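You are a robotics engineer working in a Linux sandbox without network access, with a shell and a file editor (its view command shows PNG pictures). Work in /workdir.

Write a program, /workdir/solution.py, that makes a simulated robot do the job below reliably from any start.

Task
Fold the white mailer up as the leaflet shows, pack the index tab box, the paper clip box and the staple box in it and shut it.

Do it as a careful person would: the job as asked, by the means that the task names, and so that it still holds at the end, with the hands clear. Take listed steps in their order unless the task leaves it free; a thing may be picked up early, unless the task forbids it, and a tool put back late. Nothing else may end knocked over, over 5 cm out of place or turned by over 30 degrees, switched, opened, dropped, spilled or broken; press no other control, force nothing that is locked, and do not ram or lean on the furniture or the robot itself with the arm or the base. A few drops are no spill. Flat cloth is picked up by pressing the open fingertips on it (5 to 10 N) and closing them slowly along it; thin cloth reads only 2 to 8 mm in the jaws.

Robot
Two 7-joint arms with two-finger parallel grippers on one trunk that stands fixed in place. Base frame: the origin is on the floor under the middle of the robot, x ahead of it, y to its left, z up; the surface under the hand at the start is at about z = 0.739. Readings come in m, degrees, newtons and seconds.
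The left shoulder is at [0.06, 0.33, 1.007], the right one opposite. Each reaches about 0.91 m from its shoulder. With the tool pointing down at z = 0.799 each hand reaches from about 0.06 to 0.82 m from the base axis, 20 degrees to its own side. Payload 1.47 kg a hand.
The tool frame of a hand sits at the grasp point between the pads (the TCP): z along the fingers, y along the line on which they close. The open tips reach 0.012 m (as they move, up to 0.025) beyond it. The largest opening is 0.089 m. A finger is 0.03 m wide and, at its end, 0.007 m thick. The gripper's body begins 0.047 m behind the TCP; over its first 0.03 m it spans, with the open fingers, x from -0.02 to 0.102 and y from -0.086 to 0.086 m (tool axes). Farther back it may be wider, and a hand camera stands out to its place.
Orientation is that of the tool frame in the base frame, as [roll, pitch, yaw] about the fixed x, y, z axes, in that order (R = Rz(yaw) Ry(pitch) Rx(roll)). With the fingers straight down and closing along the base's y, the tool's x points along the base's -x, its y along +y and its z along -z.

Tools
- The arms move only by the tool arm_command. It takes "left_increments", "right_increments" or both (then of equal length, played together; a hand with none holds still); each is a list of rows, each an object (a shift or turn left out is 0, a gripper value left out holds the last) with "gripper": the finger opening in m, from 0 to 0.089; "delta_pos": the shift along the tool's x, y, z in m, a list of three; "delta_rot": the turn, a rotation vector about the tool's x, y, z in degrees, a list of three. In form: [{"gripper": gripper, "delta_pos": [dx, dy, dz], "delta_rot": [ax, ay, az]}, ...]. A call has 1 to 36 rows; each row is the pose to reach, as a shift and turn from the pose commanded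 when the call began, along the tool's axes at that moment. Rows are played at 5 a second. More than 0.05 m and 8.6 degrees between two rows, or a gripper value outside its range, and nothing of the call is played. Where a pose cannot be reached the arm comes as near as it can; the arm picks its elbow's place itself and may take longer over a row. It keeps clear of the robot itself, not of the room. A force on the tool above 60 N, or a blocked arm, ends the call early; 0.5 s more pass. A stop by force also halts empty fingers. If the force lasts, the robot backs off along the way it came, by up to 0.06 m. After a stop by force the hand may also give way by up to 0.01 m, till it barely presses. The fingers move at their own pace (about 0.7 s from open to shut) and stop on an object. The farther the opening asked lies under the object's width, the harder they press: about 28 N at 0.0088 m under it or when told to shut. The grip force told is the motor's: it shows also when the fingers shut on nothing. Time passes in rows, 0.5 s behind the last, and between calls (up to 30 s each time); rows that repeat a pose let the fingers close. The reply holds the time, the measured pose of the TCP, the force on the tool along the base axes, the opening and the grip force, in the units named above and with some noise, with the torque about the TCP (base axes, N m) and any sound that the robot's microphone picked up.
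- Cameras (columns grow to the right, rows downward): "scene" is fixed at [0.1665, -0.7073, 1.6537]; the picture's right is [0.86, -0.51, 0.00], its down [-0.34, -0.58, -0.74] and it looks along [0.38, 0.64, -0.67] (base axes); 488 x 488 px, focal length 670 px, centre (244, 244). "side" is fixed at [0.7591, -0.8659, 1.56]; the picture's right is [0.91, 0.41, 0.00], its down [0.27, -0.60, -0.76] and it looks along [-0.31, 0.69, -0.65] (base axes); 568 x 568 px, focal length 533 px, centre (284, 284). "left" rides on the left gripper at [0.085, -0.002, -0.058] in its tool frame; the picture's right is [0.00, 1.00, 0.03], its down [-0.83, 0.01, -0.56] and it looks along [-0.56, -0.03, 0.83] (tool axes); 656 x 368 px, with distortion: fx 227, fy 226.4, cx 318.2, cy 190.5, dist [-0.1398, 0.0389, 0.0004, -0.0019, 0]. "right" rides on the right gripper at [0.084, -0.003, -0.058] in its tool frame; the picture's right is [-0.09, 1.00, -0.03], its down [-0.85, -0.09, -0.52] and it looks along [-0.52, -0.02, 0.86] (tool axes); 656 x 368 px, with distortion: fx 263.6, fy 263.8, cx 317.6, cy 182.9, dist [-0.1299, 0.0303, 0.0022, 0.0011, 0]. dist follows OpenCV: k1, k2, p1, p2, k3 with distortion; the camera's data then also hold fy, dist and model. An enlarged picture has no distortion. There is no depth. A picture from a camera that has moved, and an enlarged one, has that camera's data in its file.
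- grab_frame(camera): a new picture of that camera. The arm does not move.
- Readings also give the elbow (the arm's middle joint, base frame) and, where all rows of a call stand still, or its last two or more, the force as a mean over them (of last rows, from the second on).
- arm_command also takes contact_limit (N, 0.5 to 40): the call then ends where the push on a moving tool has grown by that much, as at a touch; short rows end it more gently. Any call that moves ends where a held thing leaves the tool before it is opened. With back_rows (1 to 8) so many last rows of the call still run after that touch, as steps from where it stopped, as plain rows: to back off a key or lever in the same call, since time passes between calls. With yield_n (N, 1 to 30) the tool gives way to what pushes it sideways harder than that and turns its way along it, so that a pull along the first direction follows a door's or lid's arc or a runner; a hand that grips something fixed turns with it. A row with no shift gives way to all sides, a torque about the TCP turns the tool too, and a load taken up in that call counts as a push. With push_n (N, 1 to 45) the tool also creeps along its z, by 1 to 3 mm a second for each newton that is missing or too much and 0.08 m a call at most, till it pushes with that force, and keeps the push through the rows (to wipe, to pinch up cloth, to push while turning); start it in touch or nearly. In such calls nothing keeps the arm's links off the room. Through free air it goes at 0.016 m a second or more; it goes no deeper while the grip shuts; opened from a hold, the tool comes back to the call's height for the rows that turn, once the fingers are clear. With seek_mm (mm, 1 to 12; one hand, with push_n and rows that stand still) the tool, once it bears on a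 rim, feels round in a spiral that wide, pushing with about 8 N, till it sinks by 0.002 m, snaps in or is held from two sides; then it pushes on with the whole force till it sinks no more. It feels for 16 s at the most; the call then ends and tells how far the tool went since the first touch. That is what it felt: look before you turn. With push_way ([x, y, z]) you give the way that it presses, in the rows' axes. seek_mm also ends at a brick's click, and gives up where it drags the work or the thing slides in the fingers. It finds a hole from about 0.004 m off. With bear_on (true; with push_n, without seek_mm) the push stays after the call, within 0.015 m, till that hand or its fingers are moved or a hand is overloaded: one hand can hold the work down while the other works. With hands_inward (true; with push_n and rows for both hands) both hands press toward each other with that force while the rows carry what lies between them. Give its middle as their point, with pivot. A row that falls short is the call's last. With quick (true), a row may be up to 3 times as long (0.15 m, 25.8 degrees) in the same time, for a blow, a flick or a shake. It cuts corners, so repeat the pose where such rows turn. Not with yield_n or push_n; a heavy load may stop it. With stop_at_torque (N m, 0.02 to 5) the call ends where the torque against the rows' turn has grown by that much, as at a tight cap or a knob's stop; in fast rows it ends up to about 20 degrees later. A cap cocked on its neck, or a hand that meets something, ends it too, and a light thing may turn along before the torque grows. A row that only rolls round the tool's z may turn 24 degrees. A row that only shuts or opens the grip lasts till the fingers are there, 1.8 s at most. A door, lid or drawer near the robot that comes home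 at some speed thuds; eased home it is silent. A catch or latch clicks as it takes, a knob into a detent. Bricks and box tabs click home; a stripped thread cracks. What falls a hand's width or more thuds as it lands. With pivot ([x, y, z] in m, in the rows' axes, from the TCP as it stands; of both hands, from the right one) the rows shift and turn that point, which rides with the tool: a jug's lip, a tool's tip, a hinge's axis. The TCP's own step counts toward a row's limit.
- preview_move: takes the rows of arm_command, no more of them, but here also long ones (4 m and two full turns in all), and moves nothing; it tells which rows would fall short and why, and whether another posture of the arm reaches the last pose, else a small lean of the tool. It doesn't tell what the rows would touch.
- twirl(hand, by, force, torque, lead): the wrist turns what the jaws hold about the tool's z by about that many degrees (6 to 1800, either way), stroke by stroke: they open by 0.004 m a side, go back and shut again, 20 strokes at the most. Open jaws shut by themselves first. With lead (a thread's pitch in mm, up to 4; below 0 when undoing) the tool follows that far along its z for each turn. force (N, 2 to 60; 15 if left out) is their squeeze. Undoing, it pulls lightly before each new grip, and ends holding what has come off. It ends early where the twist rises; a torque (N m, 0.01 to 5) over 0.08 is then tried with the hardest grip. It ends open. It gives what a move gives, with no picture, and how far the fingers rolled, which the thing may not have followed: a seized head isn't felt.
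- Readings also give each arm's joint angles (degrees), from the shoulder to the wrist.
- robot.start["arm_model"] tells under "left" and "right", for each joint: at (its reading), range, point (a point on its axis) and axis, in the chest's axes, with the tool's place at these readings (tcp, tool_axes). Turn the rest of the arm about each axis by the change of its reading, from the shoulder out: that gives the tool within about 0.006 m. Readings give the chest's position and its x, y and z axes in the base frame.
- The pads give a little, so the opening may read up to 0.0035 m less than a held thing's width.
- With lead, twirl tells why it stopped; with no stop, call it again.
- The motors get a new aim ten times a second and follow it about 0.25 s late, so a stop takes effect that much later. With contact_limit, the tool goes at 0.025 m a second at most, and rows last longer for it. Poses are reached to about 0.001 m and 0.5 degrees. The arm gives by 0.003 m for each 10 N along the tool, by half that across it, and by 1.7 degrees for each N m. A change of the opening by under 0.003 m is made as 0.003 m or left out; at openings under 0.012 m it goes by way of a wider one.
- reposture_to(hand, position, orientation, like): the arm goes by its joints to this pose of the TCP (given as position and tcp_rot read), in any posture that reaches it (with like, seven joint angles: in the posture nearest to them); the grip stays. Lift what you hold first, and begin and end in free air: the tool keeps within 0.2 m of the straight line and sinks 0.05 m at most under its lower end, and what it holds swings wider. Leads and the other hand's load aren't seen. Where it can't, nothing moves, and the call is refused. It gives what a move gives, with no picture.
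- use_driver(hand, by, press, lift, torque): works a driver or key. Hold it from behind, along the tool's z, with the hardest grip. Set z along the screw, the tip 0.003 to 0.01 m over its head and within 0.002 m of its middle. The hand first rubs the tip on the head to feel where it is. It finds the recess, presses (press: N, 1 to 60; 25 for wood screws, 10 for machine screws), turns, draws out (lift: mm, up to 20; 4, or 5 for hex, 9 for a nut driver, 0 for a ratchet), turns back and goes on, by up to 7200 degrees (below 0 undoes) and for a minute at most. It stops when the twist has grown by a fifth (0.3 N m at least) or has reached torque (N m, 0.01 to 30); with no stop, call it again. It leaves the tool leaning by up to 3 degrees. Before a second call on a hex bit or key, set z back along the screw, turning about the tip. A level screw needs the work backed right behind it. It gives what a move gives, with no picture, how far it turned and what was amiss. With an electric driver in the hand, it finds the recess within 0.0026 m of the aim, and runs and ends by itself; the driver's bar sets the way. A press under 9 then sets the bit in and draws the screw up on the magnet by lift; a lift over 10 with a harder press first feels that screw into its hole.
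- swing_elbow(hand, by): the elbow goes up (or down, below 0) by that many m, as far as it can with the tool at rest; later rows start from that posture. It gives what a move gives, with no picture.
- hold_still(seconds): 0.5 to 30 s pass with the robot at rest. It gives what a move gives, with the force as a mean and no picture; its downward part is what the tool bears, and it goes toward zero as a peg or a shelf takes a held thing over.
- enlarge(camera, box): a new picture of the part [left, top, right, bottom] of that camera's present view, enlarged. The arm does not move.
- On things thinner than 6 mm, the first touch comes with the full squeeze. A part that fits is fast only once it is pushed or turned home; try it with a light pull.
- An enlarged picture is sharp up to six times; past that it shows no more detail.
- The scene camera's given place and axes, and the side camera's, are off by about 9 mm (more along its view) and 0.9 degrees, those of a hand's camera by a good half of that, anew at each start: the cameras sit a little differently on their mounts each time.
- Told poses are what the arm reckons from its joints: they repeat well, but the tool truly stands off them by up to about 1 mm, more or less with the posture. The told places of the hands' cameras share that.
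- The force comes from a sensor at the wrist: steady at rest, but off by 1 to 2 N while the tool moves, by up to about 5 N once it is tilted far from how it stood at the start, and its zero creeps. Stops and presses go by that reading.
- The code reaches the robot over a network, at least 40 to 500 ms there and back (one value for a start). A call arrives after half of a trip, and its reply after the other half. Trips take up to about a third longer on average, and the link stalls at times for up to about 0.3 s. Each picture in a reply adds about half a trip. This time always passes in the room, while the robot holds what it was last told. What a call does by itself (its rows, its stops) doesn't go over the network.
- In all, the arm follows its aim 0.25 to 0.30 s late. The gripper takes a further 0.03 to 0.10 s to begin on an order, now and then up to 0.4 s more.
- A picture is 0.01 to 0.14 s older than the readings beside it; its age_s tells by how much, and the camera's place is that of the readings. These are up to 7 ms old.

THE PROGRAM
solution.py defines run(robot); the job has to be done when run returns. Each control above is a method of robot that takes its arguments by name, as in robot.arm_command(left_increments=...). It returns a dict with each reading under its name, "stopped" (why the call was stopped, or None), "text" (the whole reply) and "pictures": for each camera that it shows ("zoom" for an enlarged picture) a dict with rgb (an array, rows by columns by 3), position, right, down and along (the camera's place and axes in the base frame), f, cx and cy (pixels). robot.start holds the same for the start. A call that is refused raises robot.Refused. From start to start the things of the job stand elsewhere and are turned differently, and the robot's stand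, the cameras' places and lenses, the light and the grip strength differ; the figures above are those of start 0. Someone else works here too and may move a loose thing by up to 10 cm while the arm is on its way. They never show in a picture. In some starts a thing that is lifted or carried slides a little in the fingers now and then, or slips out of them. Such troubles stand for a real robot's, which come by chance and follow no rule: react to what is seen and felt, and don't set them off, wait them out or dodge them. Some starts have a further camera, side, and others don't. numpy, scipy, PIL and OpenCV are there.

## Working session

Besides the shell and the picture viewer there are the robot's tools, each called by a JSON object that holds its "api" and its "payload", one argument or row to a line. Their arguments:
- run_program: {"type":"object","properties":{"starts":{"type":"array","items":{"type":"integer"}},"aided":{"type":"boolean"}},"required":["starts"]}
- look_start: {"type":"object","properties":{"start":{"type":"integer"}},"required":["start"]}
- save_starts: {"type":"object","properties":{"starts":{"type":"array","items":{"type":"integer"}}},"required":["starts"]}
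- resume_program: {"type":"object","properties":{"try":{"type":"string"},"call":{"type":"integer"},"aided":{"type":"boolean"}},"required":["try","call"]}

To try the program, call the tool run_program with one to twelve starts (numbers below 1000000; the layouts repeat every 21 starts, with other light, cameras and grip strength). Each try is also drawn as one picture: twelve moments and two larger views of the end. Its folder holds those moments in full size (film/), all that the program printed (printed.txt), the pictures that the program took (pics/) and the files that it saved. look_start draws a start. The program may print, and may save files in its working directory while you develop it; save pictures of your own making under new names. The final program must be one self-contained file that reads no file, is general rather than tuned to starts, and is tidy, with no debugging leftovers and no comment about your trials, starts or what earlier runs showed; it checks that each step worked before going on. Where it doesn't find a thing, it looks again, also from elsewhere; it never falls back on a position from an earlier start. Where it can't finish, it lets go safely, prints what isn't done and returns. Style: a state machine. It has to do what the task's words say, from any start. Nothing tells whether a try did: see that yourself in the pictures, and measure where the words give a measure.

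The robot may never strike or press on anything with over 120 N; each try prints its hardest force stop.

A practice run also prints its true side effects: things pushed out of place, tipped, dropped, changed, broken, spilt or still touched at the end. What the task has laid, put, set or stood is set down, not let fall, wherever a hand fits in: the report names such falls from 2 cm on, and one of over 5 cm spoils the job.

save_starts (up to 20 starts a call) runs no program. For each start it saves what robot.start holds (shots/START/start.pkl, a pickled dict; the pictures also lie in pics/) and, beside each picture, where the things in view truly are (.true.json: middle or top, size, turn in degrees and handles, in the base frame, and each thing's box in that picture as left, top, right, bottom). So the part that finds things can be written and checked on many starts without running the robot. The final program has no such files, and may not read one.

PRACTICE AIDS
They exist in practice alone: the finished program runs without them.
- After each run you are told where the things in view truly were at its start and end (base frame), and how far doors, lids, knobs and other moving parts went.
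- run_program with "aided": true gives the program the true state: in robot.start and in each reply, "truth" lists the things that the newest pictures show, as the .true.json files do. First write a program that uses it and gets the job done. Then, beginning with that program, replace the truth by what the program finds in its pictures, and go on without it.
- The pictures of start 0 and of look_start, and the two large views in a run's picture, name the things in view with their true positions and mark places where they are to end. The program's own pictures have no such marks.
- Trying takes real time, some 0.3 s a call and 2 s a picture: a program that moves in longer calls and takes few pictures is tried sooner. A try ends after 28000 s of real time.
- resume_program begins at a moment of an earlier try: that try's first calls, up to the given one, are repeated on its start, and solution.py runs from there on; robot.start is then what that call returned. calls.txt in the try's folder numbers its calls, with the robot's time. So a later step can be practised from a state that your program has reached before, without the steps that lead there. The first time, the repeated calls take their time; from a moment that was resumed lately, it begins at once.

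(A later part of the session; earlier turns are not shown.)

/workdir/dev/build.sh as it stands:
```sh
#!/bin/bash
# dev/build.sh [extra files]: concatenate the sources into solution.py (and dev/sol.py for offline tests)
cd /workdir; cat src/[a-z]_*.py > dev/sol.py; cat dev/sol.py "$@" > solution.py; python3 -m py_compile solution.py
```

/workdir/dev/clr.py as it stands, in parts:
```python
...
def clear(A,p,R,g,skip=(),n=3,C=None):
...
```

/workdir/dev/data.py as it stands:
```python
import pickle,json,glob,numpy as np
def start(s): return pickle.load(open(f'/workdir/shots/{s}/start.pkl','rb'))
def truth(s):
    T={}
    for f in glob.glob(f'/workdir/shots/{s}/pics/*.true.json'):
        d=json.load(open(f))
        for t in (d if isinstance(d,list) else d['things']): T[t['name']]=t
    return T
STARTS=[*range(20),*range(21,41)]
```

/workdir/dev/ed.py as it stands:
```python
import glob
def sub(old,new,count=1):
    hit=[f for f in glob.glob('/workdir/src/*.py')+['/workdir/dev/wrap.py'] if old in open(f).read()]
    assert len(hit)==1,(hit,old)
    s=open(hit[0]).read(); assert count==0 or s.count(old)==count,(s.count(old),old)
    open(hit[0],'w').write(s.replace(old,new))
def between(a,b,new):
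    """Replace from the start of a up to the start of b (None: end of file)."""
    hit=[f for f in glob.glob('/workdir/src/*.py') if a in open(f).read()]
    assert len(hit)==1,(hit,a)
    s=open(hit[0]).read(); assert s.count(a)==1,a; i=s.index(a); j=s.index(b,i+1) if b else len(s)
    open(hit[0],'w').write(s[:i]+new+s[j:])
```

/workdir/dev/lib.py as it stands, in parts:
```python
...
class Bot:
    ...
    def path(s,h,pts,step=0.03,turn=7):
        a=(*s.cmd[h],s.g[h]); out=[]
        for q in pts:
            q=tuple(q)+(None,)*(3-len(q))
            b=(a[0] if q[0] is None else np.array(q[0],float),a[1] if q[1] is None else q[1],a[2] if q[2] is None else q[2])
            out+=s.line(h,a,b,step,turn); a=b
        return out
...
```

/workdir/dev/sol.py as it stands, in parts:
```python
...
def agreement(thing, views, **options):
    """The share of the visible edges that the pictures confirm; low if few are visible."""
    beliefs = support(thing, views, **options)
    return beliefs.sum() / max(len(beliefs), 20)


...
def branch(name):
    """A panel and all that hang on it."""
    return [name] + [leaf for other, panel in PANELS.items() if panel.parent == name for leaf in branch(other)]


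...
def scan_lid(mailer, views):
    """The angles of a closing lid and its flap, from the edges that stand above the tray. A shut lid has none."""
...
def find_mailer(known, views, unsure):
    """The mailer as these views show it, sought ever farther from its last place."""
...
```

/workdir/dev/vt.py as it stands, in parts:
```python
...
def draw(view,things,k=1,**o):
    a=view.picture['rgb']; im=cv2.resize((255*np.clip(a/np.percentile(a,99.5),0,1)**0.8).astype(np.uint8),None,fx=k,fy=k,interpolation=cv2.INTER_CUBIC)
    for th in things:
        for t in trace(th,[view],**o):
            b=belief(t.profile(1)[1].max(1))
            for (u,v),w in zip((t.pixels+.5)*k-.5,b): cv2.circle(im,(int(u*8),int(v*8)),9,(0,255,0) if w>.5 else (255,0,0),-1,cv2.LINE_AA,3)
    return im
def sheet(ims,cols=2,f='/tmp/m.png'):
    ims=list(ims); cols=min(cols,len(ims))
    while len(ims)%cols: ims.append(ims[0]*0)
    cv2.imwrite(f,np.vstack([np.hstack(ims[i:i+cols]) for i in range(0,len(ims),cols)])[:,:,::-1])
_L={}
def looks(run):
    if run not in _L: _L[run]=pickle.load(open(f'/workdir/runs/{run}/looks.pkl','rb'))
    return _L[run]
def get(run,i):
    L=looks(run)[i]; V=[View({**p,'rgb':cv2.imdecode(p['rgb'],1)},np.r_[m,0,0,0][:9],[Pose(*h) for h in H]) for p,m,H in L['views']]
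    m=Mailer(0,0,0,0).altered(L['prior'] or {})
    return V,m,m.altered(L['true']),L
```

{"api": "resume_program", "payload": {
  "try": "092_start63",
  "call": 489,
  "aided": true
}}

```text
start 63: the program ran to its end; ended at 754 s after 22 calls; force stops 0; side effects: starter box lid is still touched; starter box left roll is still touched; picture: runs/093_start63/film.png
truly, at the start (base frame, m): white mailer middle [0.637, -0.007, 0.741], turned 119.0 degrees; index tab box middle [0.604, -0.235, 0.748], turned 167.0 degrees; white mailer inside top [0.633, -0.009, 0.742], turned 119.0 degrees; paper clip box middle [0.72, -0.268, 0.748], turned 164.0 degrees; staple box middle [0.624, 0.3, 0.747], turned 29.0 degrees; white mailer right back ear middle [0.508, 0.052, 0.741], turned to 0.0 degrees (shut 90.0, open 0.0); white mailer right inner wall middle [0.543, 0.166, 0.741], turned to 0.0 degrees (shut 90.0, open 0.0); white mailer right wall top middle [0.559, 0.135, 0.741], turned to 0.0 degrees (shut 90.0, open 0.0); white mailer right lid wing middle [0.436, 0.004, 0.741], turned to 0.0 degrees (shut 90.0, open 0.0); white mailer right outer wall middle [0.577, 0.103, 0.741], turned to -0.0 degrees (shut 90.0, open 0.0); white mailer back wall middle [0.561, -0.049, 0.741], turned to -0.0 degrees (shut 90.0, open 0.0); white mailer right front ear middle [0.657, 0.133, 0.741], turned to -0.0 degrees (shut 90.0, open 0.0); white mailer lid middle [0.486, -0.09, 0.741], turned to -0.0 degrees (shut 90.0, open 0.0); white mailer tuck flap middle [0.415, -0.128, 0.741], turned to -0.0 degrees (shut 90.0, open 0.0); white mailer left lid wing middle [0.537, -0.183, 0.741], turned to 0.0 degrees (shut 90.0, open 0.0); white mailer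 front wall middle [0.713, 0.034, 0.741], turned to 0.0 degrees (shut 90.0, open 0.0)
truly, at the end (base frame, m): white mailer middle [0.433, 0.0, 0.741], turned 90.0 degrees; index tab box middle [0.431, -0.001, 0.751], turned 179.0 degrees; white mailer inside top [0.429, 0.0, 0.742], turned 90.0 degrees; paper clip box middle [0.43, -0.001, 0.768], turned 179.0 degrees; staple box middle [0.43, -0.001, 0.784], turned -1.0 degrees; white mailer left wall top middle [0.433, -0.091, 0.806], turned to 93.5 degrees (shut 90.0, open 0.0); white mailer tuck flap middle [0.485, -0.001, 0.791], turned to 97.5 degrees (shut 90.0, open 0.0); white mailer lid middle [0.433, 0.0, 0.813], turned to 81.1 degrees (shut 90.0, open 0.0); white mailer left lid wing middle [0.435, -0.083, 0.789], turned to 88.8 degrees (shut 90.0, open 0.0); white mailer front wall middle [0.488, -0.001, 0.773], turned to 89.3 degrees (shut 90.0, open 0.0); white mailer left outer wall middle [0.433, -0.094, 0.774], turned to 89.6 degrees (shut 90.0, open 0.0); white mailer left inner wall middle [0.433, -0.087, 0.774], turned to 85.9 degrees (shut 90.0, open 0.0); white mailer left front ear middle [0.463, -0.091, 0.772], turned to 89.5 degrees (shut 90.0, open 0.0); white mailer left back ear middle [0.403, -0.09, 0.772], turned to 89.5 degrees (shut 90.0, open 0.0); white mailer right lid wing middle [0.437, 0.082, 0.789], turned to 88.9 degrees (shut 90.0, open 0.0); white mailer right wall top middle [0.434, 0.09, 0.806], turned to 92.5 degrees (shut 90.0, open 0.0)
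truly, parts that move: white mailer right back ear turns from 90 (shut) to 0 (open) degrees: 0 at the start, -7 to 171.7 on the way, 89.5 at the end; white mailer right inner wall turns from 90 (shut) to 0 (open) degrees: 0 at the start, 0 to 109.8 on the way, 86.9 at the end; white mailer right wall top turns from 90 (shut) to 0 (open) degrees: 0 at the start, 0 to 98.8 on the way, 92.5 at the end; white mailer right lid wing turns from 90 (shut) to 0 (open) degrees: 0 at the start, 0 to 97.5 on the way, 88.9 at the end; white mailer right outer wall turns from 90 (shut) to 0 (open) degrees: -0 at the start, -0.1 to 90.4 on the way, 89.6 at the end; white mailer back wall turns from 90 (shut) to 0 (open) degrees: -0 at the start, -0 to 141.2 on the way, 91.2 at the end; white mailer right front ear turns from 90 (shut) to 0 (open) degrees: -0 at the start, -6.9 to 172 on the way, 89.5 at the end; white mailer lid turns from 90 (shut) to 0 (open) degrees: -0 at the start, -0 to 81.1 on the way, 81.1 at the end
```

{"api": "resume_program", "payload": {
  "try": "092_start67",
  "call": 513,
  "aided": true
}}

```text
start 67: the program ran to its end; ended at 780 s after 22 calls; force stops 0; side effects: starter box lid is still touched; starter box left roll is still touched; picture: runs/094_start67/film.png
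truly, at the start (base frame, m): white mailer middle [0.602, -0.057, 0.734], turned 32.0 degrees; index tab box middle [0.856, -0.114, 0.741], turned 180.0 degrees; white mailer inside top [0.6, -0.053, 0.736], turned 32.0 degrees; paper clip box middle [0.651, 0.346, 0.74], turned -43.0 degrees; staple box middle [0.561, -0.268, 0.74], turned 118.0 degrees; white mailer left inner wall middle [0.435, -0.162, 0.734], turned to 0.0 degrees (shut 90.0, open 0.0); white mailer left wall top middle [0.465, -0.143, 0.734], turned to 0.0 degrees (shut 90.0, open 0.0); white mailer left front ear middle [0.551, -0.189, 0.734], turned to -0.0 degrees (shut 90.0, open 0.0); white mailer left outer wall middle [0.495, -0.124, 0.734], turned to -0.0 degrees (shut 90.0, open 0.0); white mailer tuck flap middle [0.468, 0.157, 0.734], turned to -0.0 degrees (shut 90.0, open 0.0); white mailer lid middle [0.511, 0.088, 0.734], turned to -0.0 degrees (shut 90.0, open 0.0); white mailer left lid wing middle [0.421, 0.032, 0.734], turned to 0.0 degrees (shut 90.0, open 0.0); white mailer left back ear middle [0.46, -0.045, 0.734], turned to 0.0 degrees (shut 90.0, open 0.0); white mailer back wall middle [0.556, 0.017, 0.734], turned to -0.0 degrees (shut 90.0, open 0.0); white mailer right lid wing middle [0.6, 0.145, 0.734], turned to 0.0 degrees (shut 90.0, open 0.0); white mailer front wall middle [0.648, -0.13, 0.734], turned to 0.0 degrees (shut 90.0, open 0.0)
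truly, at the end (base frame, m): white mailer middle [0.439, -0.002, 0.734], turned 88.0 degrees; index tab box middle [0.434, -0.003, 0.744], turned 178.0 degrees; white mailer inside top [0.435, -0.002, 0.736], turned 88.0 degrees; paper clip box middle [0.436, -0.003, 0.76], turned 178.0 degrees; staple box middle [0.436, -0.002, 0.775], turned 177.0 degrees; white mailer left wall top middle [0.437, -0.092, 0.799], turned to 94.2 degrees (shut 90.0, open 0.0); white mailer tuck flap middle [0.49, -0.003, 0.781], turned to 96.4 degrees (shut 90.0, open 0.0); white mailer lid middle [0.439, -0.002, 0.805], turned to 82.6 degrees (shut 90.0, open 0.0); white mailer front wall middle [0.494, -0.003, 0.766], turned to 89.4 degrees (shut 90.0, open 0.0); white mailer left lid wing middle [0.439, -0.084, 0.781], turned to 88.9 degrees (shut 90.0, open 0.0); white mailer left outer wall middle [0.437, -0.095, 0.767], turned to 89.6 degrees (shut 90.0, open 0.0); white mailer left inner wall middle [0.437, -0.088, 0.767], turned to 85.2 degrees (shut 90.0, open 0.0); white mailer left front ear middle [0.467, -0.093, 0.765], turned to 89.5 degrees (shut 90.0, open 0.0); white mailer left back ear middle [0.407, -0.091, 0.765], turned to 89.5 degrees (shut 90.0, open 0.0); white mailer right lid wing middle [0.444, 0.08, 0.781], turned to 88.9 degrees (shut 90.0, open 0.0); white mailer right wall top middle [0.442, 0.088, 0.799], turned to 92.9 degrees (shut 90.0, open 0.0)
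truly, parts that move: white mailer left inner wall turns from 90 (shut) to 0 (open) degrees: 0 at the start, 0 to 106.9 on the way, 85.2 at the end; white mailer left wall top turns from 90 (shut) to 0 (open) degrees: 0 at the start, 0 to 99.2 on the way, 94.2 at the end; white mailer left front ear turns from 90 (shut) to 0 (open) degrees: -0 at the start, -19 to 172 on the way, 89.5 at the end; white mailer left outer wall turns from 90 (shut) to 0 (open) degrees: -0 at the start, -0.1 to 90.5 on the way, 89.6 at the end; white mailer tuck flap turns from 90 (shut) to 0 (open) degrees: -0 at the start, -0.3 to 117 on the way, 96.4 at the end; white mailer lid turns from 90 (shut) to 0 (open) degrees: -0 at the start, -0 to 82.6 on the way, 82.6 at the end; white mailer left lid wing turns from 90 (shut) to 0 (open) degrees: 0 at the start, -0.4 to 97.2 on the way, 88.9 at the end; white mailer left back ear turns from 90 (shut) to 0 (open) degrees: 0 at the start, -18.9 to 170.6 on the way, 89.5 at the end
```

```bash
cd /workdir; for r in 093 094; do sed -E 's/ (ind|pap|sta)\([^)]*\)//g' runs/${r}_*/log.txt | paste -sd' ' | sed 's/ #/\n#/g' | sed -E 's/ +/ /g' | cut -c1-220; done
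```

```text
== tuck the flap in call 480 t=737 look0 0.78 err(-1.6 0.4 -0.5) 
#483 t=740 _exp L(9.4 -12.8 98.4) F(0 -3 2) o54.8/1 | x=433 yaw=90 w-=88 r-=94 tuck=113 lid=53 o-=90 i-=86 fe-=90 be-=90 w+=88 front=90 r+=92 g=54.2 R -89.7 -16.3 69.1 0 0 23
#485 t=742 _exp L(10.0 -14.3 93.1) F(1 -2 1) o52.4/1 | tuck=116 g=52.3 R -89.7 -16.3 69.1 0 0 23
#487 t=743 _exp L(10.3 -17.1 90.1) F(-0 -1 1) o50.0/2 | lid=55 g=50.1 R -89.7 -16.3 69.1 0 0 23
#489 t=746 _exp L(11.6 -19.3 86.4) F(1 -1 0) o49.2/2 stopped in row 1 (left hand): the held thing left the tool | lid=58
#490 t=747 _exp L(10.0 -20.0 88.1) F(2 -0 2) o48.4/3 | g=48.6 R -89.7 -16.2 70.8 -1 1 5
#492 t=748 _exp L(10.0 -23.0 85.3) F(2 0 3) o48.4/4 | tuck=113 lid=62 g=48.0 R -89.7 -16.9 70.6 -1 1 5
#494 t=750 _exp L(8.8 -33.7 76.0) F(0 2 2) o70.8/2 | tuck=105 lid=66 g=70.0 R -89.6 -17.3 70.8 -0 0 4
#496 t=751 _exp L(8.8 -35.5 71.6) F(1 0 2) o70.4/1 | tuck=103 lid=71 g=70.0 R -89.6 -17.3 70.8 -0 -0 4
#498 t=752 _exp L(9.0 -37.1 66.1) F(1 0 2) o70.4/1 | tuck=100 lid=77 g=70.0 R -89.6 -17.3 70.8 0 -0 4
#500 t=753 _exp L(9.0 -37.9 62.3) F(2 0 2) o70.4/1 | tuck=98 lid=81 g=70.0 R -89.6 -17.3 70.8 -0 -0 4
#502 t=754 _exp L(9.0 -37.9 62.3) F(2 0 2) o70.4/1 | == press the lid home call 502 t=754 == time 754 real 34 cpu 3
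== tuck the flap in call 504 t=764 look0 0.78 err(-1.3 -0.2 -0.8) 
#507 t=767 _exp L(10.4 -14.0 99.4) F(-2 -1 2) o54.2/2 | x=439 y=-2 yaw=89 tuck=114 w-=88 r-=94 lid=47 o-=90 i-=85 fe-=90 be-=90 w+=88 front=90 r+=93 g=54.2 R -88.6 -13.7 69.0 1 0 26
#509 t=769 _exp L(11.1 -16.5 94.8) F(-1 -1 1) o53.2/1 stopped in row 1 (left hand): the held thing left the tool | lid=50
#510 t=770 _exp L(10.7 -16.2 95.8) F(1 -1 2) o53.2/1 | g=52.3 R -88.8 -13.7 70.5 -1 -1 5
#512 t=771 _exp L(9.8 -17.2 91.7) F(1 2 3) o52.2/3 | tuck=116 lid=53 g=50.1 R -88.8 -13.7 70.5 -1 -0 6
#514 t=773 _exp L(9.8 -18.6 88.5) F(-0 2 3) o50.8/3 | lid=56 g=48.6 R -88.7 -13.8 70.5 -1 -0 6
#516 t=774 _exp L(10.0 -21.7 84.9) F(1 3 4) o51.1/4 | tuck=113 lid=61 g=48.0 R -88.7 -13.8 70.5 -1 -0 6
#518 t=776 _exp L(9.4 -33.8 76.2) F(0 1 5) o70.7/2 | tuck=105 lid=67 g=70.0 R -88.5 -13.9 70.6 -1 -0 6
#520 t=777 _exp L(9.5 -35.4 71.5) F(0 1 4) o70.7/2 | tuck=103 lid=72 g=70.0 R -88.5 -13.9 70.6 -1 -0 6
#522 t=778 _exp L(9.6 -36.9 66.3) F(0 0 5) o70.3/2 | tuck=100 lid=78 g=70.0 R -88.5 -13.9 70.6 -1 -0 6
#524 t=779 _exp L(9.6 -37.7 61.9) F(0 1 4) o70.7/2 | tuck=96 lid=82 g=70.0 R -88.5 -13.9 70.6 -1 -0 6
#526 t=780 _exp L(9.6 -37.7 61.8) F(-0 1 4) o70.3/2 | == press the lid home call 526 t=780 == time 780 real 32 cpu 3
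```

```bash
cd /workdir; cat src/d_vision.py; cat dev/vt.py
```

```text
# ---------------------------------------------------------------- seeing

class View:
    """A picture from a hand's camera, with the poses of both hands at that moment."""

    def __init__(self, picture, errors, hands):
        self.picture, self.errors, self.hands = picture, errors, hands
        rgb = picture['rgb'].astype(np.float32) + 6
        red, green, blue = cv2.split(np.log(cv2.GaussianBlur(rgb, (0, 0), 1.2)))
        self.colour = np.dstack([red - green, blue - green, green])
        self.desk, self.tints = None, {}
        level = cv2.GaussianBlur(rgb.mean(axis=2), (0, 0), 12) + 15
        self.tone = np.dstack([cv2.GaussianBlur(rgb[..., ::2], (0, 0), 0.6) / level[..., None],
                               1.5 * (red - green)])

    def camera(self):
        R = np.column_stack([self.picture[axis] for axis in ('right', 'down', 'along')])
        return self.picture['position'] + R @ self.errors[:3] + self.errors[6:], R @ from_rotvec(self.errors[3:6])

    def project(self, points):
        eye, R = self.camera()
        local = (points - eye) @ R
        x, y = np.moveaxis(local[..., :2] / np.maximum(local[..., 2:], 1e-3), -1, 0)
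        k1, k2, p1, p2, k3 = self.picture.get('dist', np.zeros(5))
        r2 = np.minimum(x * x + y * y, 6)
        k = 1 + r2 * (k1 + r2 * (k2 + r2 * k3))
        x, y = x * k + 2 * p1 * x * y + p2 * (r2 + 2 * x * x), y * k + 2 * p2 * x * y + p1 * (r2 + 2 * y * y)
        return np.stack([self.picture['cx'] + self.picture['f'] * x,
                         self.picture['cy'] + self.picture.get('fy', self.picture['f']) * y], axis=-1) - 0.5

    def shows(self, points):
        """Which points lie in the picture and behind no hand."""
        pixels, eye = self.project(points), self.camera()[0]
        shown = ((pixels > 3) & (pixels < np.array(self.tone.shape[1::-1]) - 4)).all(axis=-1)
        for p, R, g in self.hands:
            start, ray = (eye - p) @ R, (points[shown] - eye) @ R + 1e-12
            clear = np.ones(len(ray), bool)
            for low, high in hand_blocks(g):
                a, b = (low - start) / ray, (high - start) / ray
                clear &= np.maximum(np.minimum(a, b).max(axis=1), 0) > np.minimum(np.maximum(a, b).min(axis=1), 1)
            shown[shown] = clear
        return shown

    @staticmethod
    def sample(image, pixels):
        return cv2.remap(image, pixels.astype(np.float32), None, cv2.INTER_LINEAR, borderMode=cv2.BORDER_REPLICATE)

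    def slope(self, pixels, across):
        return self.sample(self.tone, pixels + 0.9 * across) - self.sample(self.tone, pixels - 0.9 * across)

    def against_desk(self, mailer):
        """The picture's colour less that of the desk round the mailer."""
        if self.desk is None:
            x, y = np.mgrid[0.3:0.85:0.015, -0.36:0.45:0.015].reshape(2, -1)
            points = np.c_[x, y, np.full_like(x, mailer['z'])]
            points = points[self.shows(points) & ~mailer.hides(points, self.camera()[0])]
            colours = self.sample(self.colour, self.project(points)[None]) if len(points) > 30 else self.colour
            self.desk = np.median(colours, axis=(0, 1))
        return self.colour - self.desk

    def tint(self, name, mailer):
        """How much each pixel has of a small box's colour."""
        if name not in self.tints:
            self.tints[name] = self.against_desk(mailer)[..., :2] @ np.float32(BOX_HUES[name])
        return self.tints[name]


class Tracing:
    """A thing's visible edges, laid over a view."""

    def __init__(self, thing, view, behind=None, **options):
        eye = view.camera()[0]
        seen, ways, near, far = thing.sight(eye, **options)
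        seen[seen] = view.shows(near[seen])
        if behind:
            seen[seen] = ~behind.hides(near[seen], eye)
        apart = norm(view.project(near[seen] + ways[seen] * SPACING) - view.project(near[seen]))
        seen[seen] = np.diff(np.cumsum(apart) // 4, prepend=0) > 0
        self.view, self.seen, self.count = view, seen, seen.sum()
        self.points = near[seen]
        self.pixels = view.project(self.points)
        self.across = unit((view.project(self.points + ways[seen] * 1e-4) - self.pixels)[:, ::-1] * (1, -1))
        width = np.sum((view.project(far[seen]) - self.pixels) * self.across, axis=1)
        self.across[width < 0] *= -1
        self.width = abs(width)[:, None]

    def strength(self, pixels):
        """How strongly each edge point shows at its row of pixels. A cut face is a dark band."""
        across = self.across[:, None]
        near = self.view.slope(pixels, across)
        far = self.view.slope(pixels + across * self.width[..., None], across)
        band = np.maximum(-near[..., 1], 0) + np.maximum(far[..., 1], 0)
        return np.where(self.width > 1, band, norm(near))

    def profile(self, reach):
        offsets = np.arange(-reach, reach + 0.01, 0.25)
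        return offsets, self.strength(self.pixels[:, None] + offsets[:, None] * self.across[:, None])


class Silhouette(Tracing):
    """A small box's outline: its colour has to end there."""

    def __init__(self, box, view, behind):
        super().__init__(box, view, behind)
        self.tint = view.tint(box.name, behind)

    def strength(self, pixels):
        across = self.across[:, None]
        inside, outside, *beyond = (self.view.sample(self.tint, pixels + by * across) for by in (-1.2, 1.2, 4, 7, 11))
        edge = 0.4 * norm(self.view.slope(pixels, across)) + np.maximum(inside - outside, 0)
        return edge * np.clip(1.5 - np.max(beyond, axis=0) / 0.14, 0, 1)


def trace(thing, views, **options):
    kind = Silhouette if isinstance(thing, SmallBox) else Tracing
    return [tracing for tracing in (kind(thing, view, **options) for view in views) if tracing.count]


def belief(strength):
    return strength ** 2 / (strength ** 2 + 0.09 ** 2)


def support(thing, views, reach=1, **options):
    """For each visible edge point, from 0 to 1, how clearly the pictures show it there."""
    return np.concatenate([[]] + [belief(tracing.profile(reach)[1].max(axis=1))
                                  for tracing in trace(thing, views, **options)])


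def agreement(thing, views, **options):
    """The share of the visible edges that the pictures confirm; low if few are visible."""
    beliefs = support(thing, views, **options)
    return beliefs.sum() / max(len(beliefs), 20)


def fit(thing, views, doubts, reaches=(6, 3, 1.5), errors=(), **options):
    """Draw a thing's edges onto those in the pictures. doubts: how far off each figure may be."""
    unknowns = [(thing.state, key, doubt) for key, doubt in doubts.items()]
    unknowns += [(each, i, doubt) for each in errors for i, doubt in enumerate([0.005] * 3 + [0.6] * 3 + [0.0012] * 2)]
    moved = np.zeros(len(unknowns))
    for reach in reaches:
        tracings = trace(thing, views, **options)
        if not tracings:
            return

        def positions():
            points = thing.edges()[0]
            return np.concatenate([np.sum(t.view.project(points[t.seen]) * t.across, axis=1) for t in tracings])

        misses, weights = [], []
        for tracing in tracings:
            offsets, strength = tracing.profile(reach)
            best = np.argmax(strength * (1 - 0.3 * (offsets / max(reach, 4)) ** 2), axis=1)
            misses += list(offsets[best])
            weights += list(belief(strength.max(axis=1)) * (abs(offsets[best]) < reach))
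        here, columns = positions(), []
        for holder, key, doubt in unknowns:
            holder[key] += doubt / 1000
            columns.append((positions() - here) * 1000)
            holder[key] -= doubt / 1000
        J, step = np.transpose(columns), np.zeros(len(unknowns))
        for scale in np.linspace(reach, max(reach / 4, 0.5), 8):
            weighted = J.T * (np.array(weights) / (1 + ((misses - J @ step) / scale) ** 2) / (4 * scale) ** 2)
            step = np.linalg.solve(weighted @ J + np.eye(len(step)), weighted @ misses - moved)
        moved += step
        for (holder, key, doubt), by in zip(unknowns, step):
            holder[key] += doubt * by


def search(thing, views, shift, turn, step, **options):
    """The thing, moved to the likeliest of the places on a grid about it."""
    shifts = np.array([(x, y, 0) for x, y in product(np.arange(-shift, shift + 1e-6, step), repeat=2)])
    radius = np.median(norm(thing.outline() - thing.origin[:2]))
    turns = np.linspace(-turn, turn, 2 * int(np.radians(turn) * radius / step) + 3)
    scores = np.zeros((len(turns), len(shifts)))
    for tracing in trace(thing, views, **options):
        for score, angle in zip(scores, turns):
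            points = thing.origin + (tracing.points - thing.origin) @ rot(UP, angle).T
            score += belief(tracing.strength(tracing.view.project(points[:, None] + shifts))).sum(axis=0)
    i, j = np.unravel_index(scores.argmax(), scores.shape)
    return thing.altered(dict(x=thing['x'] + shifts[j, 0], y=thing['y'] + shifts[j, 1], yaw=thing['yaw'] + turns[i]))


class Plan:
    """A level grid over the desk on which pictures are laid out."""

    def __init__(self, z, step):
        self.step = step
        x, y = np.meshgrid(np.arange(0.1, 1.1, step), np.arange(-0.8, 0.8, step))
        self.points = np.dstack([x, y, np.full_like(x, z)])

    def place(self, cell):
        return self.points[0, 0] + np.r_[cell, 0] * self.step

    def cells(self, points):
        return np.round((points[..., :2] - self.points[0, 0, :2]) / self.step).astype(int)

    def read(self, layer, points):
        column, row = np.clip(self.cells(points), 0, np.array(layer.shape[::-1]) - 1).T
        return layer[row, column]

    def distance_to(self, outlines):
        """For each cell, how far it is from the nearest hull of these sets of points."""
        free = np.ones(self.points.shape[:2], np.uint8)
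        for outline in outlines:
            cv2.fillConvexPoly(free, cv2.convexHull(self.cells(outline)), 0)
        return cv2.distanceTransform(free, cv2.DIST_L2, 5) * self.step

    def lay_out(self, view, image):
        return view.sample(image, view.project(self.points)), view.shows(self.points)


def find_blank(views, z):
    """The flat blank, at the place and turn where its outline best parts bright from dark."""
    plan, slopes = Plan(z, 0.006), 0
    for view in views:
        red, shown = plan.lay_out(view, np.log(cv2.blur(view.picture['rgb'][..., 0] + np.float32(20), (3, 3))))
        slope = np.gradient(cv2.GaussianBlur(red, (0, 0), 1.2))[::-1]
        slopes = slopes + shown * np.array(slope) / (np.hypot(*slope) + 0.04)
    points, ways = (np.concatenate([panel.cut[i] for panel in PANELS.values()]) for i in (0, 1))
    found = []
    for yaw in range(0, 360, 3):
        column, row = np.round(points @ rot(UP, yaw).T / plan.step).astype(int).T[:2] + 50
        score = 0
        for slope, inwards in zip(slopes, rot(UP, yaw + 90) @ ways.T):
            kernel = np.zeros((101, 101), np.float32)
            np.add.at(kernel, (row, column), inwards)
            score = score + cv2.filter2D(slope, -1, kernel, borderType=cv2.BORDER_CONSTANT)
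        _, best, _, cell = cv2.minMaxLoc(score)
        found.append((best, *plan.place(cell), yaw))
    return Mailer(*max(found)[1:])


def branch(name):
    """A panel and all that hang on it."""
    return [name] + [leaf for other, panel in PANELS.items() if panel.parent == name for leaf in branch(other)]


def scan_fold(mailer, views, name, span):
    """A panel's fold angle, from the edges of its branch."""
    def score(guess, reach):
        return np.sum(support(guess, views, reach, only=branch(name)) - 0.55) - 0.1 * abs(guess[name] - mailer[name])

    guesses = [mailer.altered({name: angle}) for angle in mailer[name] + np.arange(-span, span + 1, 2) if -30 < angle < 130]
    scores = np.array([score(guess, 2) for guess in guesses])
    peaks = [guesses[i] for i in np.argsort(-scores) if scores[i] == scores[max(i - 4, 0):i + 5].max()][:3]
    for guess in peaks:
        fit(guess, views, {part: 4 for part in branch(name) if part not in mailer.locked}, (6, 2), only=branch(name))
    return max(peaks, key=lambda guess: score(guess, 1))[name]


def scan_lid(mailer, views):
    """The angles of a closing lid and its flap, from the edges that stand above the tray. A shut lid has none."""
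    def score(angles):
        return sum(np.sum(belief(t.profile(1.5)[1].max(axis=1))[t.points[:, 2] > mailer['z'] + 0.073] - 0.63)
                   for t in trace(mailer.altered(angles), views, only=branch('lid')))

    tucked = [dict(lid=lid, tuck=np.interp(lid, (64, 81, 91), (106, 97, 88))) for lid in range(90, 53, -2)]
    return max(tucked + [dict(lid=lid, tuck=tuck) for lid in range(10, 54, 2) for tuck in (0, 40, 48, 56, 64, 72)], key=score)


def find_mailer(known, views, unsure):
    """The mailer as these views show it, sought ever farther from its last place."""
    folded = [name for name, panel in PANELS.items()
              if name not in known.locked and (name in unsure or abs(known[name]) > 3 or known.state.get(panel.parent, 0) > 3)]
    guesses = []
    for grid in (0, 0, 1), (0.021, 8, 0.003), (0.11, 24, 0.005):
        found = search(known, views, *grid) if folded or grid[0] < 0.1 else find_blank(views, known['z'])
        fit(found, views, dict(x=0.003, y=0.003, yaw=2), (6, 6, 3))
        for name in folded:
            if name == 'lid' and name in unsure and known[name] > 36:
                found.state.update(scan_lid(found, views))
            elif name in unsure or agreement(found, views, only=branch(name)) < 0.7:
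                found.state[name] = scan_fold(found, views, name, 100 if name in unsure else 20)
        fit(found, views, {'x': 0.003, 'y': 0.003, 'yaw': 2, **dict.fromkeys(folded, 3)})
        guesses.append((agreement(found, views), -grid[0], found))
        if guesses[-1][0] > 0.7:
            break
    return max(guesses)[2]


def sureness(box, views, mailer):
    """From 0 to 1: the pictures show the box's outline, and its colour within."""
    tracings = [tracing for tracing in trace(box, views, behind=mailer) if tracing.count > 15]
    colours = [np.percentile(t.view.sample(t.tint, (t.pixels - 3 * t.across)[None]), 75) for t in tracings]
    return agreement(box, views, behind=mailer) * min(1, max(colours, default=0) / 0.15) * (abs(box['scale'] - 1) < 0.15)


def find_box(known, views, mailer):
    """The likeliest place of a small box."""
    plan, spots = Plan(known['z'] + 0.012, 0.005), []
    for view in views:
        laid = np.multiply(*plan.lay_out(view, np.clip(view.tint(known.name, mailer), 0, 0.3)))
        blobs = cv2.GaussianBlur(laid, (0, 0), 2.5) - 1.3 * cv2.GaussianBlur(laid, (0, 0), 9)
        for _ in range(2):
            _, peak, _, cell = cv2.minMaxLoc(blobs)
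            cv2.circle(blobs, cell, 12, 0, -1)
            spots.append((peak, plan.place(cell), view))
    guesses = [known.altered({})]
    for peak, (x, y, _), view in sorted(spots, key=lambda spot: -spot[0])[:4]:
        tried = [search(known.altered(dict(x=x, y=y, yaw=yaw, scale=scale)), [view], 0.021, 12, 0.003, behind=mailer)
                 for yaw, scale in product(range(0, 180, 30), (0.95, 1.04))]
        guesses += sorted(tried, key=lambda box: agreement(box, [view], behind=mailer))[-2:]
    for box in guesses:
        fit(box, views, dict(x=0.005, y=0.005, yaw=6, scale=0.05), behind=mailer)
    return max(guesses, key=lambda box: sureness(box, views, mailer))


def desk_margin(plan, views, mailer, boxes):
    """For each cell, how far it is from the desk's rim and from all that is no part of the job."""
    votes = 0
    for view in views:
        colour, shown = plan.lay_out(view, view.against_desk(mailer))
        even = cv2.morphologyEx(colour[..., 2], cv2.MORPH_GRADIENT, np.ones((3, 3))) < 0.3
        bare = even & (norm(colour[..., :2] * (1.5, 1)) < 0.17) & (abs(colour[..., 2] - 0.15) < 0.8)
        votes = votes + shown * np.where(bare, 1, -1)
    desk = (votes > 0) | (plan.distance_to(thing.outline() for thing in [mailer, *boxes]) < 0.015)
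    labels = cv2.connectedComponents(cv2.morphologyEx(desk.astype(np.uint8), cv2.MORPH_OPEN, np.ones((5, 5))))[1]
    desk = binary_fill_holes(labels == plan.read(labels, mailer.origin))
    return cv2.distanceTransform(desk.astype(np.uint8), cv2.DIST_L2, 5) * plan.step
import pickle,time,sys
sys.path.insert(0,'/workdir/dev')
from sol import *
from data import truth,start,STARTS
np.set_printoptions(precision=2,suppress=True,linewidth=170)
def survey(s):
    M={1:np.zeros(9),-1:np.zeros(9)}
    return M,[View(p,M[side],[Pose(*h) for h in H]) for side,(p,H) in pickle.load(open(f'/workdir/runs/058_start{s}/views.pkl','rb'))]
def draw(view,things,k=1,**o):
    a=view.picture['rgb']; im=cv2.resize((255*np.clip(a/np.percentile(a,99.5),0,1)**0.8).astype(np.uint8),None,fx=k,fy=k,interpolation=cv2.INTER_CUBIC)
    for th in things:
        for t in trace(th,[view],**o):
            b=belief(t.profile(1)[1].max(1))
            for (u,v),w in zip((t.pixels+.5)*k-.5,b): cv2.circle(im,(int(u*8),int(v*8)),9,(0,255,0) if w>.5 else (255,0,0),-1,cv2.LINE_AA,3)
    return im
def sheet(ims,cols=2,f='/tmp/m.png'):
    ims=list(ims); cols=min(cols,len(ims))
    while len(ims)%cols: ims.append(ims[0]*0)
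    cv2.imwrite(f,np.vstack([np.hstack(ims[i:i+cols]) for i in range(0,len(ims),cols)])[:,:,::-1])
_L={}
def looks(run):
    if run not in _L: _L[run]=pickle.load(open(f'/workdir/runs/{run}/looks.pkl','rb'))
    return _L[run]
def get(run,i):
    L=looks(run)[i]; V=[View({**p,'rgb':cv2.imdecode(p['rgb'],1)},np.r_[m,0,0,0][:9],[Pose(*h) for h in H]) for p,m,H in L['views']]
    m=Mailer(0,0,0,0).altered(L['prior'] or {})
    return V,m,m.altered(L['true']),L
```

```bash
cd /workdir && cat src/c_model.py; cat dev/bench.py
```

```text
# ---------------------------------------------------------------- the things

BOARD = 0.003
SPACING = 0.004                         # between the points that stand for an edge
BOX_SIZES = {'index tab box': (0.090, 0.050, 0.016), 'paper clip box': (0.070, 0.046, 0.017),
             'staple box': (0.066, 0.038, 0.016)}
BOX_HUES = {'index tab box': (-0.3, 0.95), 'paper clip box': (-0.75, -0.65), 'staple box': (0.7, 0)}


def along_edges(corners):
    """Points along a line through the corners, and the line's direction at each."""
    points, ways = [], []
    for a, b in zip(corners, corners[1:]):
        count = max(1, int(norm(b - a) / SPACING))
        points += [a + (b - a) * (i + 0.5) / count for i in range(count)]
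        ways += [unit(b - a)] * count
    return np.array(points), np.array(ways)


class Panel:
    """A panel of the flat blank. Its corners, in mm, begin with the two ends of its hinge."""

    def __init__(self, parent, corners):
        corners = np.c_[corners, np.zeros(len(corners))] / 1000
        if np.cross(corners[1] - corners[0], corners[2] - corners[1])[2] < 0:
            corners = np.roll(corners[::-1], 2, axis=0)
        self.parent, self.corners = parent, corners
        self.hull = ConvexHull(corners[:, :2]).equations
        self.crease = along_edges(corners[:2])
        self.cut = along_edges(np.roll(corners, -1, axis=0))

    def covers(self, points, margin=0):
        return (points[:, :2] @ self.hull[:, :2].T + self.hull[:, 2]).max(axis=1) < margin


def lay_out_blank():
    def across(parent, *half):
        other = [(-x, y) for x, y in half]
        return Panel(parent, other[:1] + list(half) + other[:0:-1])

    panels = {'base': across(None, (93, 54), (93, -54)),
              'front': across('base', (90.5, -54), (90.5, -119), (10, -119), (8.7, -113.3), (3, -109)),
              'back': across('base', (90.5, 54), (90.5, 119.5)),
              'lid': across('back', (82.5, 119.5), (82.5, 223.3)),
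              'tuck': across('lid', (77, 223.3), (77, 266), (73.5, 275), (68.5, 279.7), (60, 283))}
    for side in SIDES:
        ear = np.array([(90.5, 118), (90.5, 56.5), (141, 56.5), (141, 101), (116, 116)])
        for name, parent, corners in (
                ('front ear', 'front', ear * (1, -1)),
                ('back ear', 'back', ear),
                ('outer', 'base', [(93, 55), (93, -55), (158.5, -55), (158.5, 55)]),
                ('rim', ('outer', side), [(158.5, 52), (158.5, -52), (165, -52), (165, 52)]),
                ('inner', ('rim', side), [(165, 51.5), (165, -51.5), (229.4, -49), (229.4, 49)]),
                ('wing', 'lid', [(82.5, 217), (82.5, 121), (103, 127.5), (119, 138.7), (130.7, 152.7),
                                 (138.3, 165.5), (138.3, 197)])):
            panels[name, side] = Panel(parent, np.array(corners) * (side, 1))
    for name, panel in panels.items():
        for child in panels.values():
            if child.parent == name:
                free = ~child.covers(panel.cut[0], 0.0005)
                panel.cut = panel.cut[0][free], panel.cut[1][free]
    return panels


PANELS = lay_out_blank()


class Thing:
    """Something that stands on a level surface. Its state holds all that pictures can tell."""

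    def __init__(self, x, y, z, yaw):
        self.state = dict(x=x, y=y, z=z, yaw=yaw)

    def __getitem__(self, key):
        return self.state[key]

    def altered(self, changes):
        other = copy(self)
        other.state = {**self.state, **changes}
        return other

    @property
    def origin(self):
        return np.array([self['x'], self['y'], self['z']])

    @property
    def axes(self):
        return rot(UP, self['yaw'])

    def to_base(self, points):
        return self.origin + np.asarray(points) @ self.axes.T

    def to_own(self, points):
        return (points - self.origin) @ self.axes

    def pose(self, point, R, g=0, spot=(0, 0, 0), side=1):
        """The pose that puts a spot, measured from between the fingertips, at one's own point.

        For side -1 it is the mirror image of that pose."""
        tcp = point - R @ (UP * tip_length(g) + spot)
        return Pose(self.to_base(tcp * (side, 1, 1)), self.axes @ mirror(side, R), g)

    def outline(self):
        return self.edges()[0][:, :2]


class Mailer(Thing):
    """Its state also holds each panel's fold angle. The base's is how far the lid's weight tips it."""

    def __init__(self, x, y, z, yaw):
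        super().__init__(x, y, z, yaw)
        self.state.update(dict.fromkeys(PANELS, 0))
        self.locked = set()

    def frames(self):
        """For each panel, the turn and shift from the flat blank to the base frame."""
        frames = {None: (self.axes, self.origin + UP * BOARD / 2)}
        for name, panel in PANELS.items():
            R, t = frames[panel.parent]
            turn = rot(panel.crease[1][0], self[name])
            frames[name] = R @ turn, t + R @ (panel.corners[0] - turn @ panel.corners[0])
        return frames

    def edges(self):
        """Points in the middle of the board along all cuts and creases, with direction and normal."""
        frames, parts = self.frames(), []
        for name, panel in PANELS.items():
            R, t = frames[name]
            halfway = unit(R[:, 2] + frames[panel.parent][0][:, 2] * 1.001)
            for (points, ways), normal in (panel.cut, R[:, 2]), (panel.crease, halfway):
                parts.append((points @ R.T + t, ways @ R.T, np.tile(normal, (len(points), 1))))
        return [np.concatenate(column) for column in zip(*parts)]

    def hides(self, points, eye):
        hidden = np.zeros(len(points), bool)
        frames = self.frames()
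        for name, panel in PANELS.items():
            R, t = frames[name]
            a, b = (points - t) @ R, (eye - t) @ R
            hidden |= (a[:, 2] * b[2] < 0) & panel.covers(a + (b - a) * a[:, 2:] / (a[:, 2:] - b[2] + 1e-12))
        return hidden

    def sight(self, eye, only=PANELS):
        """Which edge points show, their direction, and the near and far side of the cut face."""
        points, ways, normals = self.edges()
        counts = [len(line[0]) for panel in PANELS.values() for line in (panel.cut, panel.crease)]
        is_cut = np.repeat([True, False] * len(PANELS), counts)
        wanted = np.repeat([name in only and shows for name in PANELS for shows in (True, self[name] > 40)], counts)
        face = normals * np.sign(np.sum((eye - points) * normals, axis=1))[:, None] * BOARD / 2
        open_cut = is_cut & (np.sum((eye - points) * np.cross(ways, normals), axis=1) > 0)
        near, far = points + face, points + face * np.where(open_cut, -1, 1)[:, None]
        wanted[wanted] = ~self.hides(near[wanted], eye)
        return wanted, ways, near, far


class SmallBox(Thing):
    """Its x axis runs along its length."""

    def __init__(self, name, x, y, z, yaw):
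        super().__init__(x, y, z, yaw)
        self.name = name
        self.state.update(scale=1, height=BOX_SIZES[name][2])

    @property
    def size(self):
        return np.r_[np.array(BOX_SIZES[self.name][:2]) * self['scale'], self['height']]

    def edges(self):
        """Points along the twelve edges, with direction and the normals of the two faces."""
        parts = []
        for (way, u, v, count), i, j in product(((X, Y, UP, 14), (Y, X, UP, 9), (UP, X, Y, 3)), SIDES, SIDES):
            points = np.outer((np.arange(count) + 0.5) / count - 0.5, way) + (i * u + j * v + UP) / 2
            parts.append([self.to_base(points * self.size)]
                         + [np.tile(self.axes @ w, (count, 1)) for w in (way, i * u, j * v)])
        return [np.concatenate(column) for column in zip(*parts)]

    def sight(self, eye):
        """Which edge points make up the outline, their direction, and points just outside them."""
        points, ways, *normals = self.edges()
        first, second = (np.sum((eye - points) * normal, axis=1) > 0 for normal in normals)
        return first ^ second, ways, points, points + sum(normals) * 1e-4
# offline: replay find_mailer on recorded looks. usage: bench.py mode runs...
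from vt import *
import glob,multiprocessing as mp
def short(k): return k if isinstance(k,str) else ''.join(w[0] for w in k[0].split())+'+-'[k[1]<0]
def one(a):
    run,i,mode=a
    V,m,t,L=get(run,i)
    if len(V)!=2 or not L['prior'] or L['state'] in('find the things','make room','place the blank','calibrate') or L['state'].startswith('pack'): return
    if m['back']>60: m.locked={'base'}
    un=L.get('unsure')
    if un is None: un=[k for k in PANELS if m[k]!=0 and float(m[k]*10).is_integer() and m[k]!=-10 and m[k] not in (90,94,86,89)]
    if mode=='all': un=list(PANELS)
    elif mode=='check' and not un: return
    t0=time.process_time(); f=find_mailer(m,V,un)
    bad=['%s=%.0f/%.0f(%.0f)'%(short(k),f[k],t[k],m[k]) for k in PANELS if k in L['true'] and abs(f[k]-t[k])>(6 if k in('front','back') else 12) and (k in un or k in('front','back')) and not (isinstance(k,tuple) and k[0] in('rim','inner'))]
    for s in SIDES:
        a,b=(sum(x[k,s] for k in('outer','rim','inner')) for x in(f,t))
        if abs(a-b)>10 and ('inner',s) in un: bad.append('sum%d=%.0f/%.0f'%(s,a,b))
    e=norm((f.origin-t.origin)[:2])*1000
    if e>2: bad.append('xy=%.1f'%e)
    return run,i,L['state'],agreement(f,V),bad,time.process_time()-t0
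if __name__=='__main__':
    cv2.setNumThreads(1)
    runs=[os.path.basename(d) for r in sys.argv[2:] for d in sorted(glob.glob('/workdir/runs/%s*'%r)) if os.path.exists(d+'/looks.pkl')] if (os:=__import__('os')) else 0
    R=[]
    for run in runs:
        n=len(looks(run))
        with mp.Pool(2) as p: R+=[r for r in p.map(one,[(run,i,sys.argv[1]) for i in range(n)],1) if r]
        vt=sys.modules['vt']; vt._L.clear()
    for r in R:
        if r[4] or r[3]<.68: print(r[0],r[1],r[2][:22],'%.2f'%r[3],*r[4])
    print(len(R),'looks',sum(bool(r[4]) for r in R),'bad; cpu %.2f'%np.mean([r[5] for r in R]))
```

```bash
cd /workdir && cat > /tmp/v.py <<'EOF'
from vt import *
ims=[]
for i in (66,67):
    V,m,t,L=get('092_start67',i)
    ims+=[draw(v,[t]) for v in V]
sheet(ims)
EOF
dev/py /tmp/v.py
```

```text
(no output)
```

View /tmp/m.png

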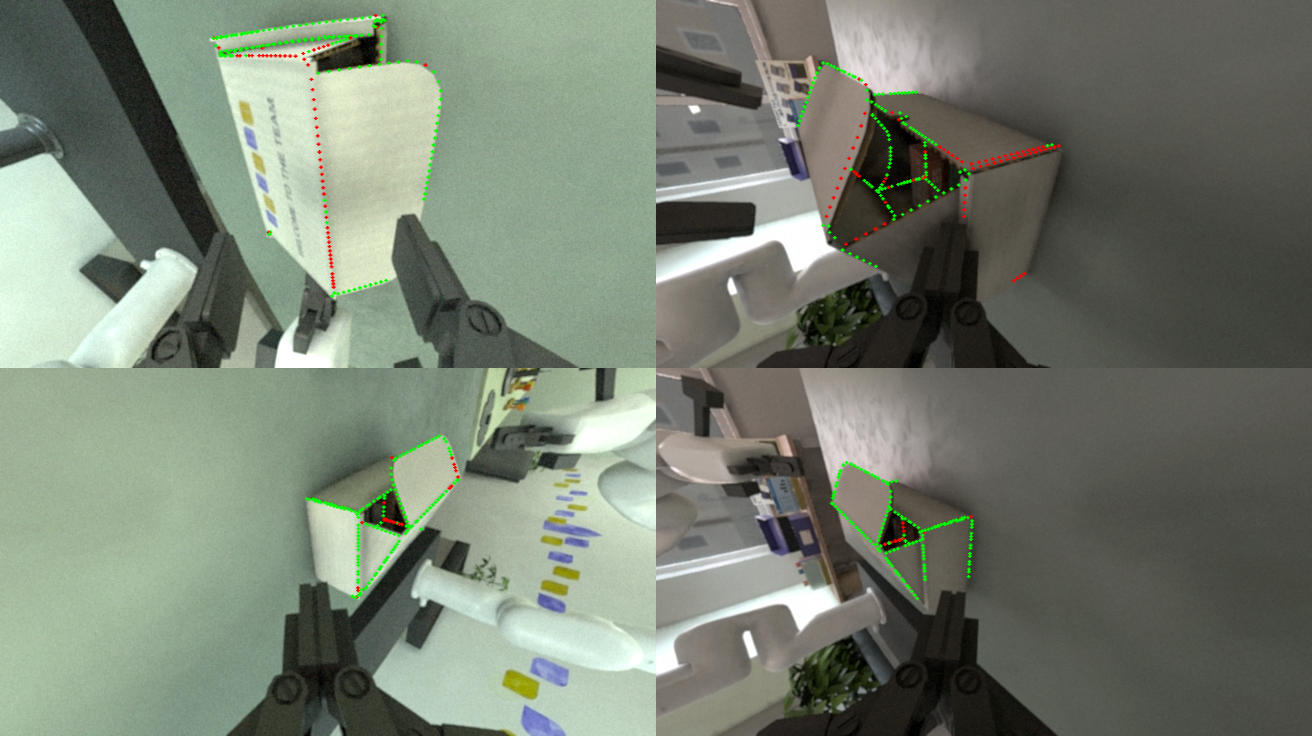

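```bash
cd /workdir && cp -r src bak/src_092 && cat > /tmp/e.py <<'EOF'
from ed import *
sub('''    return max(tucked + [dict(lid=lid, tuck=tuck) for lid in range(10, 54, 2) for tuck in (0, 40, 48, 56, 64, 72)], key=score)
''','''    return max(tucked + [dict(lid=lid, tuck=tuck) for lid in range(10, 76, 2) for tuck in (0, *range(34, 78, 6))], key=score)
''')
sub('''        for name in folded:
            if name == 'lid' and name in unsure and known[name] > 36:
                found.state.update(scan_lid(found, views))
            elif name in unsure or agreement(found, views, only=branch(name)) < 0.7:
''','''        for name in folded:
            if closing and name in branch('lid'):
                if name == 'lid' and name in unsure:
                    found.state.update(scan_lid(found, views))
            elif name in unsure or agreement(found, views, only=branch(name)) < 0.7:
''')
sub('''    guesses = []
    for grid in''','''    closing, guesses = known['tuck'] > 30, []
    for grid in''')
EOF
dev/py /tmp/e.py; dev/build.sh; cat > /tmp/v.py <<'EOF'
from vt import *
import glob,os,multiprocessing as mp
def one(a):
    run,i=a; V,m,t,L=get(run,i); m.locked=set(L.get('locked') or ())
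    t0=time.process_time(); f=find_mailer(m,V,['lid'])
    return '%s %d %s lid %.0f/%.0f tuck %.0f/%.0f w %.0f %.0f a=%.2f cpu %.0f'%(run,i,L['state'][:9],f['lid'],t['lid'],f['tuck'],t['tuck'],f['wing',1],f['wing',-1],agreement(f,V),time.process_time()-t0)
if __name__=='__main__':
    cv2.setNumThreads(1)
    for d in sorted(glob.glob('runs/092*')+glob.glob('runs/086*')):
        run=os.path.basename(d); I=[i for i,L in enumerate(looks(run)) if L['prior'] and L['prior']['tuck']>30 and 'lid' in (L.get('unsure') or ())][:4]
        with mp.Pool(2) as p: print(*p.map(one,[(run,i) for i in I],1),sep='\n')
        sys.modules['vt']._L.clear()
EOF
time dev/py /tmp/v.py
```

```text
086_start107 71 press the lid 94/91 tuck 89/88 w 90 95 a=0.85 cpu 2
086_start110 89 press the lid 94/91 tuck 89/88 w 89 98 a=0.88 cpu 2
086_start136 74 press the lid 94/91 tuck 89/88 w 91 95 a=0.87 cpu 2
086_start137 83 press the lid 70/91 tuck 0/88 w 92 117 a=0.64 cpu 8

086_start144 67 press the lid 63/91 tuck 33/88 w 92 118 a=0.66 cpu 8
092_start63 66 tuck the  lid 35/34 tuck 59/60 w 89 90 a=0.85 cpu 2
092_start63 68 fold the  lid 34/34 tuck 59/60 w 88 89 a=0.85 cpu 9
092_start63 70 fold the  lid 34/34 tuck 59/60 w 88 89 a=0.86 cpu 9
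092_start64 72 tuck the  lid 83/83 tuck 95/96 w 91 89 a=0.88 cpu 2
092_start64 73 press the lid 64/91 tuck -1/88 w 91 91 a=0.70 cpu 4
092_start66 67 tuck the  lid 79/78 tuck 98/100 w 88 91 a=0.87 cpu 2
092_start66 68 press the lid 90/91 tuck 89/88 w 88 91 a=0.81 cpu 2
092_start67 66 tuck the  lid 56/55 tuck 63/64 w 93 91 a=0.74 cpu 2
092_start67 67 press the lid 66/65 tuck 48/50 w 93 91 a=0.80 cpu 2
092_start67 68 press the lid 66/65 tuck 48/50 w 93 92 a=0.80 cpu 2
092_start67 69 press the lid 67/66 tuck 48/50 w 98 94 a=0.82 cpu 2
092_start69 67 tuck the  lid 82/81 tuck 96/97 w 88 90 a=0.88 cpu 2
092_start69 68 press the lid 58/91 tuck 33/88 w 88 91 a=0.70 cpu 8
092_start70 66 tuck the  lid 80/79 tuck 98/99 w 91 90 a=0.85 cpu 2
092_start70 67 press the lid 58/91 tuck 33/88 w 91 94 a=0.70 cpu 8
092_start71 63 tuck the  lid 81/80 tuck 98/98 w 89 90 a=0.90 cpu 2
092_start71 64 press the lid 60/91 tuck 33/88 w 89 91 a=0.68 cpu 8
real	1m10.083s
user	1m30.634s
sys	0m2.290s
```

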